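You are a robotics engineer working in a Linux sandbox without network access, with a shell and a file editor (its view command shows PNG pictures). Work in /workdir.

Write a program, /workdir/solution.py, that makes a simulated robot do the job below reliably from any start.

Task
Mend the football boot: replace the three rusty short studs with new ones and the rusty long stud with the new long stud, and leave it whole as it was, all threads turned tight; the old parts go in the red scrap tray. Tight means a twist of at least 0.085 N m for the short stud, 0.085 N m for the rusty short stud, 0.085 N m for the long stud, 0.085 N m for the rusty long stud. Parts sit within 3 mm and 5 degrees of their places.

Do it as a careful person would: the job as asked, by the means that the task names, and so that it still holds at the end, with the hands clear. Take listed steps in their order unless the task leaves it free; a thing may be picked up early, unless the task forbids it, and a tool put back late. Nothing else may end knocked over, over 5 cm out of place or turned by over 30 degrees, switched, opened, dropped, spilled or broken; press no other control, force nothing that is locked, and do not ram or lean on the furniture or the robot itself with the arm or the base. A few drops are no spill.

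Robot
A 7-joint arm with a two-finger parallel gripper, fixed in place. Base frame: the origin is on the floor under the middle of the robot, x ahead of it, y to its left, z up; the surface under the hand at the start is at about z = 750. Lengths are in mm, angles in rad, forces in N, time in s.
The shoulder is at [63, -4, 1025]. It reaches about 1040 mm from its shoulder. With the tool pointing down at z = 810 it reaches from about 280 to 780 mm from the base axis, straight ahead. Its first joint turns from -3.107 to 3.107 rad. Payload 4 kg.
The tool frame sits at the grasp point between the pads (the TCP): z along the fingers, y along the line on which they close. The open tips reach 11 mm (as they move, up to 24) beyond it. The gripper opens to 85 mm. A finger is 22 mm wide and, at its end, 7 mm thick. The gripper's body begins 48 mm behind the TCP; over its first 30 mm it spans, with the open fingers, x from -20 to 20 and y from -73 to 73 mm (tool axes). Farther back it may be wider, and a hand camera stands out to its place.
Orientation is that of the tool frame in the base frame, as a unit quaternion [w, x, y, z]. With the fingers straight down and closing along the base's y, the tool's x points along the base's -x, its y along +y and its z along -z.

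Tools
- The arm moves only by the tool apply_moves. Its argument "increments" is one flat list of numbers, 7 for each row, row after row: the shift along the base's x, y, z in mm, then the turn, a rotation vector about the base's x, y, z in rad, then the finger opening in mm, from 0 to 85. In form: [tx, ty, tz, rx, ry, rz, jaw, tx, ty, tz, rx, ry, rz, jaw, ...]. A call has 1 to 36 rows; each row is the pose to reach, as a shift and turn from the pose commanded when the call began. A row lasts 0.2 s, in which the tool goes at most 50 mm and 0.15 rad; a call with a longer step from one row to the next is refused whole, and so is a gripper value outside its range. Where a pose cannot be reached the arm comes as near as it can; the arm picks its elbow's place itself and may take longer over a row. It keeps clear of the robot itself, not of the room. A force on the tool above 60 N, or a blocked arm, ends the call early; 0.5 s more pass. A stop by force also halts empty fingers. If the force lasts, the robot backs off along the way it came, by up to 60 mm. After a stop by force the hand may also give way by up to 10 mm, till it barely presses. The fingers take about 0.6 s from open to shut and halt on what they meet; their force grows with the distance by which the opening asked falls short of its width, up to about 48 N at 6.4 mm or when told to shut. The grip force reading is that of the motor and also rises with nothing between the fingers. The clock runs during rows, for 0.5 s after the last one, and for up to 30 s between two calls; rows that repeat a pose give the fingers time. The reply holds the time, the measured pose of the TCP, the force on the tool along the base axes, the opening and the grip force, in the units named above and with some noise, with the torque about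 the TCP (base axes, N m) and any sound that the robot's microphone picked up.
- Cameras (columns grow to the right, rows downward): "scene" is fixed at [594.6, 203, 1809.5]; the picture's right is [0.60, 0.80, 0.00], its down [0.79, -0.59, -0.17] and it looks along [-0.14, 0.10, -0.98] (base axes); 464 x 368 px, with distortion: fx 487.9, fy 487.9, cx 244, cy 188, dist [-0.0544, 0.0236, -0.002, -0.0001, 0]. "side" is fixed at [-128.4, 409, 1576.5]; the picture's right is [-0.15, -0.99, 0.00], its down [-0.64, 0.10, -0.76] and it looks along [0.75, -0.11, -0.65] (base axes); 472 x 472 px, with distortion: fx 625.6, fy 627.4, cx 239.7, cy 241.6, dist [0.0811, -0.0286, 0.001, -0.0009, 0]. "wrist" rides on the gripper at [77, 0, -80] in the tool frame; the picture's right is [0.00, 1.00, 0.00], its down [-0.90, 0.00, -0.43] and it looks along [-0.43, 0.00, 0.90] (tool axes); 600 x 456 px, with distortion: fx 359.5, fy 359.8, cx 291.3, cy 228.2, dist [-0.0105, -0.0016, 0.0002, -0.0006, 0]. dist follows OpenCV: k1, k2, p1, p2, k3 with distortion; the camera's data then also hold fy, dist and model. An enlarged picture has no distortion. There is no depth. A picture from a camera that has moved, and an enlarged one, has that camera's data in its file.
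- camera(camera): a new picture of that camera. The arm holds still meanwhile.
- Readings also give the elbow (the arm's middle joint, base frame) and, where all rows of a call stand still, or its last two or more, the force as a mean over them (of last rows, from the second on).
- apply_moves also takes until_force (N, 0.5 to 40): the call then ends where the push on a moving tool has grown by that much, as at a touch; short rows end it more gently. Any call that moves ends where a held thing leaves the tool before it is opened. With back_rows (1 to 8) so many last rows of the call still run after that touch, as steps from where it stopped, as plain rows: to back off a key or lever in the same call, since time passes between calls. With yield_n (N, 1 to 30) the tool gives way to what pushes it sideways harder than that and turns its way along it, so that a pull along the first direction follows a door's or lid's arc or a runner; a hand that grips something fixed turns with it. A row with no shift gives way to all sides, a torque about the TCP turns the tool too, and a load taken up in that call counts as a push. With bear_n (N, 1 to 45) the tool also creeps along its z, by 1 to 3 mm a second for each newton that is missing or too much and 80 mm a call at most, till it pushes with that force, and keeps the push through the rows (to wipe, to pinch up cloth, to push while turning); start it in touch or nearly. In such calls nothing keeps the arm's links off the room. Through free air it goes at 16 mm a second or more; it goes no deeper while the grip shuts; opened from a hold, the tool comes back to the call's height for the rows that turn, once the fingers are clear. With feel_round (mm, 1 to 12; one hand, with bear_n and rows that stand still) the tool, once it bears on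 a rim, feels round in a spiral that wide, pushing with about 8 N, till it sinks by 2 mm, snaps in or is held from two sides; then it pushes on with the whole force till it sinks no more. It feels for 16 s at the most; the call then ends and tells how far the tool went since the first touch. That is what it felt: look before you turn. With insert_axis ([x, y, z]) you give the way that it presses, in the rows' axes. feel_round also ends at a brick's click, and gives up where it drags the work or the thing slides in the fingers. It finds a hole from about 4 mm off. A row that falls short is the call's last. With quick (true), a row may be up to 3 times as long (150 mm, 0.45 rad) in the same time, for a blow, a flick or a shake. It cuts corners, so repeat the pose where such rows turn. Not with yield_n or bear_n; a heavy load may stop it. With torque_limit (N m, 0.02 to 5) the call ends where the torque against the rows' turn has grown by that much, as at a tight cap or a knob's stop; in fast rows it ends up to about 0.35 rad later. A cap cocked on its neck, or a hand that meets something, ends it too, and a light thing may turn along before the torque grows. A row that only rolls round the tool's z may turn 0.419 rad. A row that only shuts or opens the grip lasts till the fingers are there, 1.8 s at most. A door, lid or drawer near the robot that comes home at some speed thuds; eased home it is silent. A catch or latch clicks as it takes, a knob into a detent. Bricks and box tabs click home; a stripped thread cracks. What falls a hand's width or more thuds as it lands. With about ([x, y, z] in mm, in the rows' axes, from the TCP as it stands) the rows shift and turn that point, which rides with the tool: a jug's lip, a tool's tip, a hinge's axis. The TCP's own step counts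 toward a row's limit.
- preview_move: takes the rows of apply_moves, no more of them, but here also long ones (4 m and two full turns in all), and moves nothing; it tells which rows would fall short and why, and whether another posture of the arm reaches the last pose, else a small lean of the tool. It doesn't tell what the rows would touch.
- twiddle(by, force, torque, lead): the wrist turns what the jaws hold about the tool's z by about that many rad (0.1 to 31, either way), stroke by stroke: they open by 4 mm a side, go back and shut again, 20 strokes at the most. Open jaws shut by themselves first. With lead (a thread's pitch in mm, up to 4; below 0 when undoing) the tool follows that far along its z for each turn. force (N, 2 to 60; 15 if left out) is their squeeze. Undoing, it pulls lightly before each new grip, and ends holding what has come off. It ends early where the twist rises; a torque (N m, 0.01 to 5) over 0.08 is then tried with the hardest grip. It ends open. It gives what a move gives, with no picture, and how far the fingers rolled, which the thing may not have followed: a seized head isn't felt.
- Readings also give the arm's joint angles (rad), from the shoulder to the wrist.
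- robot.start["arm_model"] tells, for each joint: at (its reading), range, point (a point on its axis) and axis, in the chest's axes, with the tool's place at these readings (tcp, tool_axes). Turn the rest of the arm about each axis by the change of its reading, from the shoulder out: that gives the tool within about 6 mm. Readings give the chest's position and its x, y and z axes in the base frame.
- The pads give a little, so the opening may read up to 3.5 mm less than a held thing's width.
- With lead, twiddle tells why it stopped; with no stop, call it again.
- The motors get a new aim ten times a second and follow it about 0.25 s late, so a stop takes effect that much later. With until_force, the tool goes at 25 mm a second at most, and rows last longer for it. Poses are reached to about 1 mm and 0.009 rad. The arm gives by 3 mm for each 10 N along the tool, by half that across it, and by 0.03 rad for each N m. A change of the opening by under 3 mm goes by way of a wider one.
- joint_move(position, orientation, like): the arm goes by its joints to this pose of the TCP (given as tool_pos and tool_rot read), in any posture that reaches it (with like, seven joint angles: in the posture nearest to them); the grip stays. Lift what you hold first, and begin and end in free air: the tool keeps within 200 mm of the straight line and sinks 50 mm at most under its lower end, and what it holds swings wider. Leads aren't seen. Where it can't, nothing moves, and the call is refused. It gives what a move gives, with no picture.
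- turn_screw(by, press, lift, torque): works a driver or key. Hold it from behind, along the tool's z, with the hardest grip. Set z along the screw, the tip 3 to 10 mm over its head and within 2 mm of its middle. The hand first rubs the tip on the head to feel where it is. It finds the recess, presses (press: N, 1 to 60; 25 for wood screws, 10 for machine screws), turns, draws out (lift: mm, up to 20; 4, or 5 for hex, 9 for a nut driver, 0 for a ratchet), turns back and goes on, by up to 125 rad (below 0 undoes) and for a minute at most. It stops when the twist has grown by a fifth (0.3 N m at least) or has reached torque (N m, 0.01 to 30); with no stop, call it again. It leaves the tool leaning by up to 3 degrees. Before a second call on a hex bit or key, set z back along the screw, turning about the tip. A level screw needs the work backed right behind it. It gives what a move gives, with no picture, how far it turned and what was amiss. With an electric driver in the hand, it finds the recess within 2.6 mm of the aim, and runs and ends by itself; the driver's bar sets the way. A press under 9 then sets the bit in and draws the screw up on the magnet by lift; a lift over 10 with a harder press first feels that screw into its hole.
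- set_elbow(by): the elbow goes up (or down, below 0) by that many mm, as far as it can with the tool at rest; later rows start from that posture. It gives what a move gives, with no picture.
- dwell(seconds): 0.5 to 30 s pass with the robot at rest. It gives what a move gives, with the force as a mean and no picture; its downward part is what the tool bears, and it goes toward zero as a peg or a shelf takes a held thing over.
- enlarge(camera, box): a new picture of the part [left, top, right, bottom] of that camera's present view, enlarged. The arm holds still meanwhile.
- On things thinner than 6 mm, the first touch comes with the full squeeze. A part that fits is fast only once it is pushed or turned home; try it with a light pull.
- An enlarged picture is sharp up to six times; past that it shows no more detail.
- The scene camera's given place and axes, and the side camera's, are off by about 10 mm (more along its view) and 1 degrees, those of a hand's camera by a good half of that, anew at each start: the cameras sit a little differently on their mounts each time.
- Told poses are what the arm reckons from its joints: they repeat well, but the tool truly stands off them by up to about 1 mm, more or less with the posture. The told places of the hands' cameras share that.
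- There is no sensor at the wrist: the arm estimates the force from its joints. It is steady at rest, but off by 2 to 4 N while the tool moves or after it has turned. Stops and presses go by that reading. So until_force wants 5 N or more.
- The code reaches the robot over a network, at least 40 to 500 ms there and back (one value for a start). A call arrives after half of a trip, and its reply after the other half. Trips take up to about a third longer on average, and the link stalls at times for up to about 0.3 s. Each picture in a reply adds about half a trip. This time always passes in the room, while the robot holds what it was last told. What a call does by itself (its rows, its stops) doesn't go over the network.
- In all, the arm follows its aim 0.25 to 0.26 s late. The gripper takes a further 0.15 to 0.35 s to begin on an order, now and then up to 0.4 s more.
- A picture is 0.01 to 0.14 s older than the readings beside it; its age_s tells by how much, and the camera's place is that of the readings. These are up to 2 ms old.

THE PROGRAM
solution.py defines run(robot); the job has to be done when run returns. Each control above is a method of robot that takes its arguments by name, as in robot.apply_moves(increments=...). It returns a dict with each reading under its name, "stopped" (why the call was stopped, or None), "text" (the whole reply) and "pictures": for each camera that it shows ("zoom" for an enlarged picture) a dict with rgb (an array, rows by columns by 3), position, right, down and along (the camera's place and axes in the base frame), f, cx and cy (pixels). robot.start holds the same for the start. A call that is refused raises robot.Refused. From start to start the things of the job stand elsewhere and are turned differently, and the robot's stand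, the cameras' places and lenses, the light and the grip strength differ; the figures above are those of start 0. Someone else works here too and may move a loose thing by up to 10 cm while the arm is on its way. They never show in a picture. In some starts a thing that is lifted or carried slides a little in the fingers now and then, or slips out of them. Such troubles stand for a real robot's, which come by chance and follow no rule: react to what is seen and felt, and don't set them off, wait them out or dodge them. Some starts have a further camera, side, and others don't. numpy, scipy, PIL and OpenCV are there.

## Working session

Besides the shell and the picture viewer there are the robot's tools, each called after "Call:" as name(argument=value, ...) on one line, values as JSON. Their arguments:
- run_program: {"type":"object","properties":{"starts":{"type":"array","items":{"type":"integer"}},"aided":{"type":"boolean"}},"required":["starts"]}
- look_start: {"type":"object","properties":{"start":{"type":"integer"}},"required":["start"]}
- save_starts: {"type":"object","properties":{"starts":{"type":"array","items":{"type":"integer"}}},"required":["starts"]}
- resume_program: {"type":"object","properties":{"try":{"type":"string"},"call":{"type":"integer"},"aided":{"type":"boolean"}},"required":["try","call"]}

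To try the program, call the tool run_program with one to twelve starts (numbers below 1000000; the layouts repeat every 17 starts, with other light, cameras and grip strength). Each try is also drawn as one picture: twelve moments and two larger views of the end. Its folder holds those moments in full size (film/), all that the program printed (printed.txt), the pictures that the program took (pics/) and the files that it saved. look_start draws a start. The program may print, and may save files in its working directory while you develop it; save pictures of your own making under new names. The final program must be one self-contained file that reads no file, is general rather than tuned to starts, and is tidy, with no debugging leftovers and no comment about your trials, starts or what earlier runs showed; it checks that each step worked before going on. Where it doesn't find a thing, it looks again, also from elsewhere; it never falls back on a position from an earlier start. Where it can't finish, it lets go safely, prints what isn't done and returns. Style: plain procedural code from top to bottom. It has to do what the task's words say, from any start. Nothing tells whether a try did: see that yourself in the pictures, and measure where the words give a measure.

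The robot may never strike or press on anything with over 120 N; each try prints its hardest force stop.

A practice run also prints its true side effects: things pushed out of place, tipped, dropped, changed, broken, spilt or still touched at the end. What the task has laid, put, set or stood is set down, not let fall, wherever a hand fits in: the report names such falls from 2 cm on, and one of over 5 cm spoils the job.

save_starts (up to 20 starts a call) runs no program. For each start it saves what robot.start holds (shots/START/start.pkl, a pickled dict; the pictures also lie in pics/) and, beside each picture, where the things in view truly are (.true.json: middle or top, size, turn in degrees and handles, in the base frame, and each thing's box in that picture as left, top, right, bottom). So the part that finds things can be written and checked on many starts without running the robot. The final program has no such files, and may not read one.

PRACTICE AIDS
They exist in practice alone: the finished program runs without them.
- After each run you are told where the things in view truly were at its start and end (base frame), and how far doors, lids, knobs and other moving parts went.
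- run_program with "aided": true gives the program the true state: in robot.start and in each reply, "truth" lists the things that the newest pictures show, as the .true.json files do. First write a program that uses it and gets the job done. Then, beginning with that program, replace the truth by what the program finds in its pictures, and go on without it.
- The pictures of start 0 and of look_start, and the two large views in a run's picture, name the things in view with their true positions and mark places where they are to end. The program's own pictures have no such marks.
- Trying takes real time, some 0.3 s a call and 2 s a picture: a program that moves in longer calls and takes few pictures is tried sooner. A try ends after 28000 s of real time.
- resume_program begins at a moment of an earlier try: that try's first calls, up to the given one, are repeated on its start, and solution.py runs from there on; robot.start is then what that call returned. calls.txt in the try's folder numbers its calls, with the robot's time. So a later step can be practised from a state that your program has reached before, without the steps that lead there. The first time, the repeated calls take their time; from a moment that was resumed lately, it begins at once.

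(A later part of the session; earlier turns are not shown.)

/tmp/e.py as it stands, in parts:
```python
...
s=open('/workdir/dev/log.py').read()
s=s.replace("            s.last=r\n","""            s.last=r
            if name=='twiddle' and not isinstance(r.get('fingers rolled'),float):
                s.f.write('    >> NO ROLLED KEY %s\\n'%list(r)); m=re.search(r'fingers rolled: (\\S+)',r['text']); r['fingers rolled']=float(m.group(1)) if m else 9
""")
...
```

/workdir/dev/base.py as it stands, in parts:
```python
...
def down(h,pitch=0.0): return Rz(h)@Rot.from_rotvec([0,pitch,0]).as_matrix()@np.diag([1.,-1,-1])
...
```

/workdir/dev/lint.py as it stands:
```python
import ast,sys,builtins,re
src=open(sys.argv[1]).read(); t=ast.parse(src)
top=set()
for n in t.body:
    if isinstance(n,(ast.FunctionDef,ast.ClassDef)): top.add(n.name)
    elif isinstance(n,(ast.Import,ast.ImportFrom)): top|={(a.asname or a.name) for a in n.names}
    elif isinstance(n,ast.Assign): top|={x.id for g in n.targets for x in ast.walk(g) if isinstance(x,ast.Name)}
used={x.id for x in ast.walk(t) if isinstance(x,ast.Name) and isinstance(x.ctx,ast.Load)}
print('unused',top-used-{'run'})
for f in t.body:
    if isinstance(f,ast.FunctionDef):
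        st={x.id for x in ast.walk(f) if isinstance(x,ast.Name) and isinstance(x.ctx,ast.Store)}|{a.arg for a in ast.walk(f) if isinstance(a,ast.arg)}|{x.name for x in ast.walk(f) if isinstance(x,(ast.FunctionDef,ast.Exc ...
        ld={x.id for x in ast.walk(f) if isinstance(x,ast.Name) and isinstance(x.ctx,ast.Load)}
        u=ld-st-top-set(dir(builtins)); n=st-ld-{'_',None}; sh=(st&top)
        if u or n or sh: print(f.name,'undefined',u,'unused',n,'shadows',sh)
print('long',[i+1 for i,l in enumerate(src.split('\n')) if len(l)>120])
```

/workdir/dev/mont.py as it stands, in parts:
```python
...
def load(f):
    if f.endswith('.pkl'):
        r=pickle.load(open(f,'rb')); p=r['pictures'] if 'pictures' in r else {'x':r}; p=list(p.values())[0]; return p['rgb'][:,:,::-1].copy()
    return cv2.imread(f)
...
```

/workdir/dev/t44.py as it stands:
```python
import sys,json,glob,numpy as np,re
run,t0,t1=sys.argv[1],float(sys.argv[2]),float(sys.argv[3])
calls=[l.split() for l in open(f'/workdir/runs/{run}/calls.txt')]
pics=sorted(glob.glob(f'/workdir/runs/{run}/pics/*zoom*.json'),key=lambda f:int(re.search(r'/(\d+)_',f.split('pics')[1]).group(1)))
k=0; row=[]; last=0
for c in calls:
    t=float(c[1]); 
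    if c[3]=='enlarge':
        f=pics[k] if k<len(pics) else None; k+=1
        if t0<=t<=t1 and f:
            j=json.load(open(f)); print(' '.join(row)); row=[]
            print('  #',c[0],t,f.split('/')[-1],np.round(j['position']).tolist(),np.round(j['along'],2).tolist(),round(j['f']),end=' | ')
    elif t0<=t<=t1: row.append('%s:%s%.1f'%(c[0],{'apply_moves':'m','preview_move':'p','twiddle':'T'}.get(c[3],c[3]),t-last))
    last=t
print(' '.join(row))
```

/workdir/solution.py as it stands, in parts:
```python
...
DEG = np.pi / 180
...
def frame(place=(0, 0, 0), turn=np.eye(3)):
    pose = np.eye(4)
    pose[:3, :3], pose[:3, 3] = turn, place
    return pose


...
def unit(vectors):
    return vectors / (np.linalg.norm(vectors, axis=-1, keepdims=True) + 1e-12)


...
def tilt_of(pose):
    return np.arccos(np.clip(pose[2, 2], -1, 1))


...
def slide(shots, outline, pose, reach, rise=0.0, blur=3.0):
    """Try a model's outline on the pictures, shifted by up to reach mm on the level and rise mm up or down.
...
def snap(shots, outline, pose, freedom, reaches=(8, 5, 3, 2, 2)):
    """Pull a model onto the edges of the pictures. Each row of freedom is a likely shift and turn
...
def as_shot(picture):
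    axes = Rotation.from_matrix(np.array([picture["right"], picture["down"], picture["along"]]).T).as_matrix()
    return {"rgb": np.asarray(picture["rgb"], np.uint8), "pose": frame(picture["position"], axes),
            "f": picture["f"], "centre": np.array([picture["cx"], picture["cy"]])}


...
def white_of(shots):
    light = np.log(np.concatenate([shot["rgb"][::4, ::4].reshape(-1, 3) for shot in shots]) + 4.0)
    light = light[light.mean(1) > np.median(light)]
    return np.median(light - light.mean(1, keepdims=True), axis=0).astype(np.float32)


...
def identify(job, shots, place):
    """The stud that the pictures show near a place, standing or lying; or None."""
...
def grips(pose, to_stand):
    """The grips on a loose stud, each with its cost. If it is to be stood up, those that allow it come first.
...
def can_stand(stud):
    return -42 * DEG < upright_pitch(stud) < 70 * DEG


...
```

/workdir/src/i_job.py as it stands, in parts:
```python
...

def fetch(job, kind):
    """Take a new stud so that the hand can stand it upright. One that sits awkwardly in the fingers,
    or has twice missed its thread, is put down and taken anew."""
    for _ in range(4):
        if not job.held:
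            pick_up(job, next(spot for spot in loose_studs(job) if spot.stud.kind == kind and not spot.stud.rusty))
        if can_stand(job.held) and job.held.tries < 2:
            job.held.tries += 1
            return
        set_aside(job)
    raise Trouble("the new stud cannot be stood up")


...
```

View /workdir/my/s68_place.png

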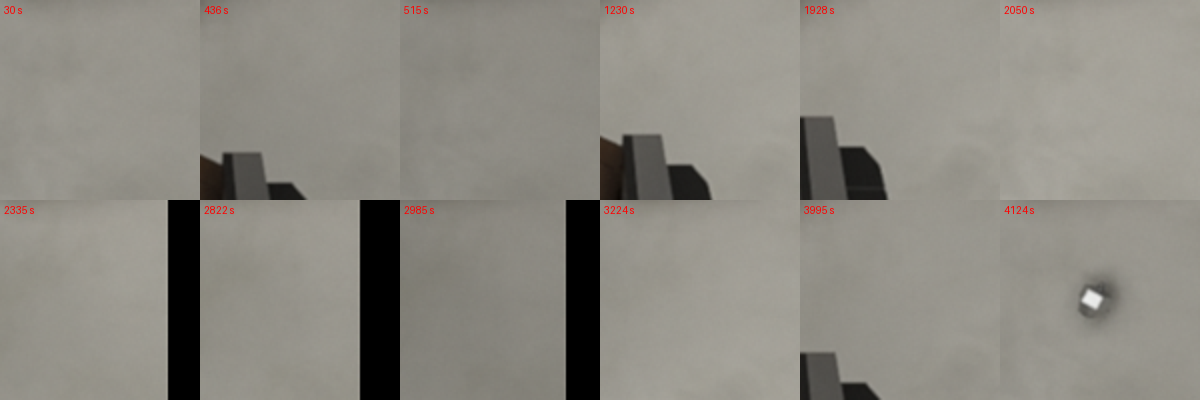

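```bash
cd /workdir && timeout 100 python3 dev/t44.py 024_start68 4020 4112 | cut -c1-260; timeout 100 python3 - <<'EOF'
import json,glob,re,numpy as np
from PIL import Image, ImageDraw
run='runs/024_start68'
calls=[l.split() for l in open(run+'/calls.txt')]
en=[c for c in calls if c[3]=='enlarge']
pics=sorted(glob.glob(run+'/pics/*zoom*.json'),key=lambda f:int(re.search(r'/(\d+)_',f.split('pics')[1]).group(1)))
sel=[(float(c[1]),f) for c,f in zip(en,pics) if 4028<float(c[1])<4107 or 560<float(c[1])<640]
sel=[s for s in sel if json.load(open(s[1]))['f']>900][:20]
sheet=Image.new('RGB',(1200,228*((len(sel)+3)//4)))
for i,(t,f) in enumerate(sel):
    j=json.load(open(f)); im=Image.open(f.replace('.json','.png')).resize((300,228))
    r=np.array(j['along'])+(300-j['cx'])/j['f']*np.array(j['right'])+(226-j['cy'])/j['f']*np.array(j['down'])
    p=np.array(j['position']); q=p+r*(760-p[2])/r[2]
    ImageDraw.Draw(im).text((4,4),'%d s  %d,%d'%(t,q[0],q[1]),fill=(255,0,0)); sheet.paste(im,(300*(i%4),228*(i//4)))
sheet.save('my/s68_between.png')
EOF
```

```text
1376:m2.0 1377:m2.7 1378:m4.0
  # 1379 4027.2 1445_zoom.json [696.0, 261.0, 1103.0] [-0.2, -0.09, -0.97] 352 | 1380:m1.4 1381:m1.3 1382:m2.5
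  # 1383 4032.8 1449_zoom.json [501.0, 318.0, 1104.0] [-0.15, 0.37, -0.92] 1492 | 1384:m2.4
  # 1385 4035.6 1451_zoom.json [504.0, 426.0, 1104.0] [-0.16, -0.15, -0.98] 1290 | 1386:m5.7
  # 1387 4041.7 1453_zoom.json [467.0, 392.0, 1105.0] [0.03, 0.02, -1.0] 1344 | 1388:m2.5
  # 1389 4044.6 1455_zoom.json [539.0, 459.0, 1104.0] [-0.34, -0.31, -0.89] 1332 | 1390:p5.1 1391:m4.6 1392:m7.6
  # 1393 4062.3 1459_zoom.json [451.0, 196.0, 919.0] [0.55, -0.15, -0.82] 1672 | 1394:m2.4 1395:m1.3 1396:m1.3 1397:m1.6 1398:m1.3 1399:m1.3 1400:m1.5 1401:m2.9
  # 1402 4076.3 1468_zoom.json [450.0, 192.0, 1081.0] [0.56, -0.11, -0.82] 1625 | 1403:p1.8 1404:m4.2 1405:m8.1
  # 1406 4090.8 1472_zoom.json [706.0, 184.0, 858.0] [-0.67, -0.19, -0.71] 1625 | 1407:m2.5 1408:m1.4 1409:m1.3 1410:m3.1 1411:m1.5 1412:m2.9 1413:m2.2
  # 1414 4106.1 1480_zoom.json [602.0, 155.0, 1104.0] [-0.21, -0.06, -0.98] 2139 | 1415:m2.3
  # 1416 4108.8 1482_zoom.json [655.0, -37.0, 1104.0] [-0.34, 0.43, -0.84] 2139 | 
```

View /workdir/my/s68_between.png

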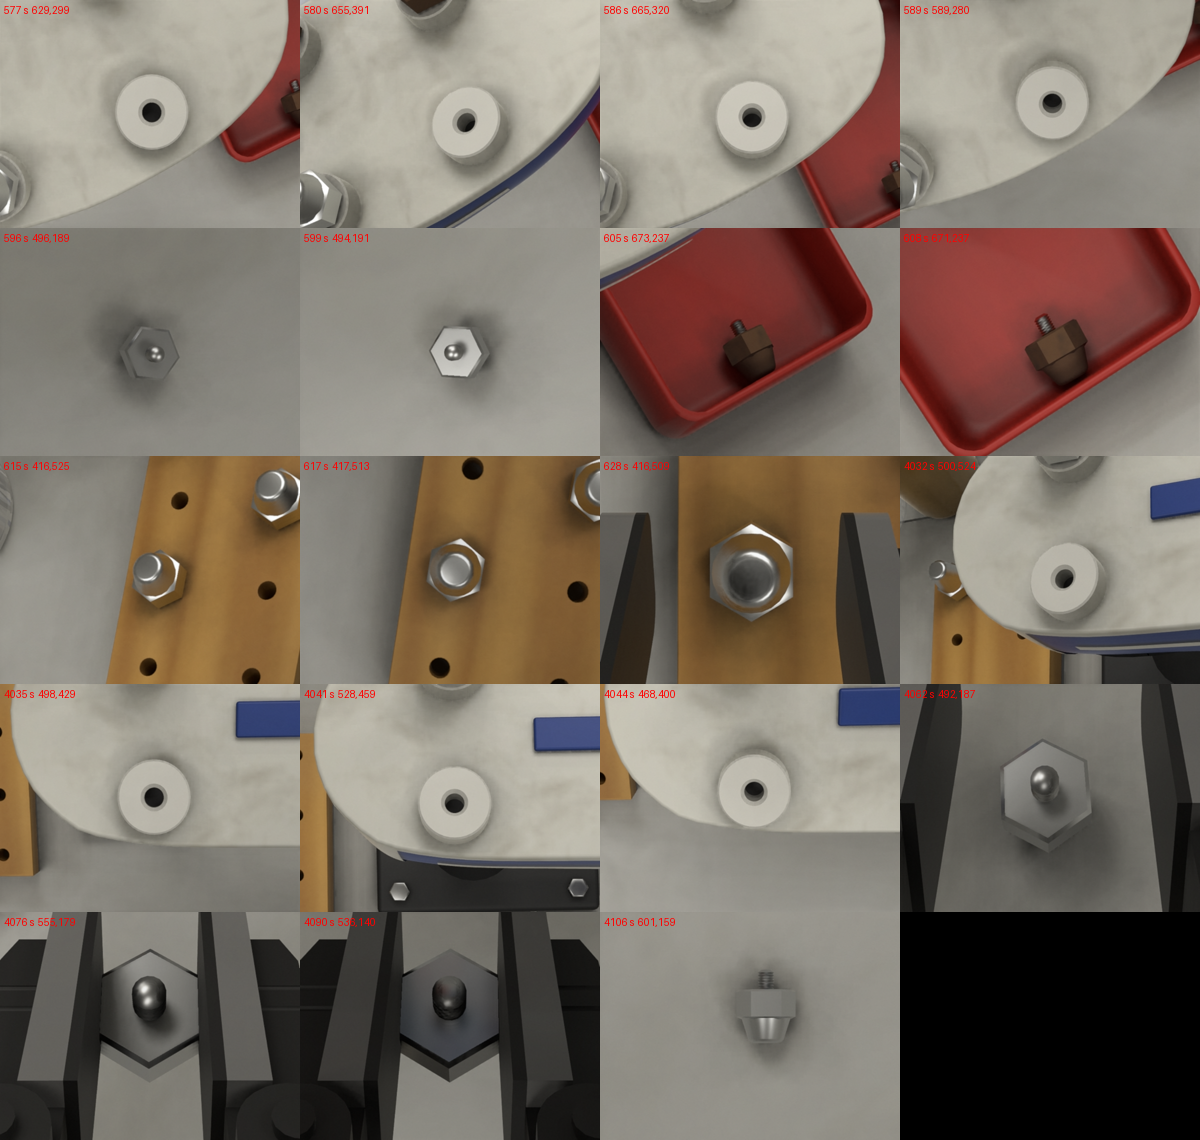

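```bash
cd /workdir && python3 - <<'EOF'
p='src/i_job.py'
s=open(p).read()
a='''def fetch(job, kind):
'''
b='''def may_be_new(stud, kind):
    """Whether a loose stud may be a new one of a kind. One on its tip hides its length till it is laid down."""
    return not stud.rusty and (stud.kind == kind or tilt_of(stud.pose) > 170 * DEG)


def fetch(job, kind):
'''
c='if spot.stud.kind == kind and not spot.stud.rusty))'
d='if may_be_new(spot.stud, kind)))'
assert s.count(a)==1 and s.count(c)==1
open(p,'w').write(s.replace(a,b).replace(c,d))
EOF
cat src/[a-z]_*.py > my/cand.py; python3 dev/lint.py my/cand.py; diff solution.py my/cand.py
timeout 150 python3 - <<'EOF'
import json,glob,re,sys,numpy as np
from PIL import Image
sys.path.insert(0,'my')
import cand as S
from types import SimpleNamespace as N
run='runs/024_start68'
calls=[l.split() for l in open(run+'/calls.txt')]
en=[c for c in calls if c[3]=='enlarge']
pics=sorted(glob.glob(run+'/pics/*zoom*.json'),key=lambda f:int(re.search(r'/(\d+)_',f.split('pics')[1]).group(1)))
T=np.array([float(c[1]) for c in en])
def load(i):
    j=json.load(open(pics[i])); j['rgb']=np.array(Image.open(pics[i].replace('.json','.png')).convert('RGB')); return S.as_shot(j)
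shots=[dict(load(i),pose=S.GIVEN_MOUNT,opening=o) for i,o in zip(range(3),(58,38,18))]
tries=[S.slide(shots[1:],S.pad_outline,S.frame(S.LENS+(x,y,z)),6,blur=4.0)[0] for x in range(-30,31,10) for y in range(-20,21,10) for z in range(-32,33,4)]
pose,score=S.snap(shots,S.pad_outline,max(tries,key=lambda f:f[0])[1],np.diag([8,8,8,.012,.012,.012]),(16,12,8,8,5,3,2,2))
mount=S.frame(S.LENS)@np.linalg.inv(pose)@S.GIVEN_MOUNT; print('calibration',round(score,2))
job=N(white=S.white_of([load(i) for i in range(3,20)]))
def at(t):
    s=load(int(abs(T-t).argmin())); s['pose']=s['pose']@np.linalg.inv(S.GIVEN_MOUNT)@mount; return s
def meet(ss):
    A=np.zeros((3,3));b=np.zeros(3)
    for s in ss:
        r=S.unit(s['pose'][:3,:3]@np.r_[(np.array([300,226])-s['centre'])/s['f'],1]); M=np.eye(3)-np.outer(r,r); A+=M; b+=M@s['pose'][:3,3]
    return np.linalg.solve(A,b)
studs={}
for name,ts in (('standing',(488.4,491.6)),('on tip',(596.5,599.5)),('rusty in tray',(605.5,608.5)),('rack',(615.5,617.9)),('laid down',(4106.1,4108.8))):
    ss=[at(t) for t in ts]; st=S.identify(job,ss,meet(ss)); studs[name]=st
    print(name, None if st is None else (st.kind,'tilt',round(S.tilt_of(st.pose)/S.DEG),st.place.round(),'rusty',bool(st.rusty),'for short',bool(S.may_be_new(st,'short')),'for long',bool(S.may_be_new(st,'long'))),flush=True)
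st=studs['on tip']; n=0
for cost,poses in S.grips(st.pose,True):
    st.hold=np.linalg.inv(poses[0])@st.pose; n+=S.can_stand(st)
print('grips on the upside-down stud that would skip laying it down:',n)
EOF
```

```text
unused set()
pad_outline undefined set() unused {'pose'} shadows set()
long []
1068a1069,1073
> def may_be_new(stud, kind):
>     """Whether a loose stud may be a new one of a kind. One on its tip hides its length till it is laid down."""
>     return not stud.rusty and (stud.kind == kind or tilt_of(stud.pose) > 170 * DEG)
> 
> 
1074c1079
<             pick_up(job, next(spot for spot in loose_studs(job) if spot.stud.kind == kind and not spot.stud.rusty))
---
>             pick_up(job, next(spot for spot in loose_studs(job) if may_be_new(spot.stud, kind)))
calibration 0.88
standing ('short', 'tilt', 0, array([501., 268., 763.]), 'rusty', False, 'for short', True, 'for long', False)
on tip ('long', 'tilt', 180, array([492., 184., 754.]), 'rusty', False, 'for short', True, 'for long', True)
rusty in tray ('short', 'tilt', 90, array([666., 232., 768.]), 'rusty', True, 'for short', False, 'for long', False)
rack ('short', 'tilt', 0, array([421., 509., 777.]), 'rusty', False, 'for short', True, 'for long', False)
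laid down ('short', 'tilt', 90, array([606., 151., 758.]), 'rusty', False, 'for short', True, 'for long', False)
grips on the upside-down stud that would skip laying it down: 0
```

```bash
cd /workdir && cp my/cand.py solution.py && python3 -c "import solution; print(solution.run)" && diff runs/024_start79/solution.py solution.py; grep -c "open(\|pickle\|truth\|imwrite" solution.py
```

```text
<function run at 0x7f1d5c6065c0>
1068a1069,1073
> def may_be_new(stud, kind):
>     """Whether a loose stud may be a new one of a kind. One on its tip hides its length till it is laid down."""
>     return not stud.rusty and (stud.kind == kind or tilt_of(stud.pose) > 170 * DEG)
> 
> 
1074c1079
<             pick_up(job, next(spot for spot in loose_studs(job) if spot.stud.kind == kind and not spot.stud.rusty))
---
>             pick_up(job, next(spot for spot in loose_studs(job) if may_be_new(spot.stud, kind)))
0
```

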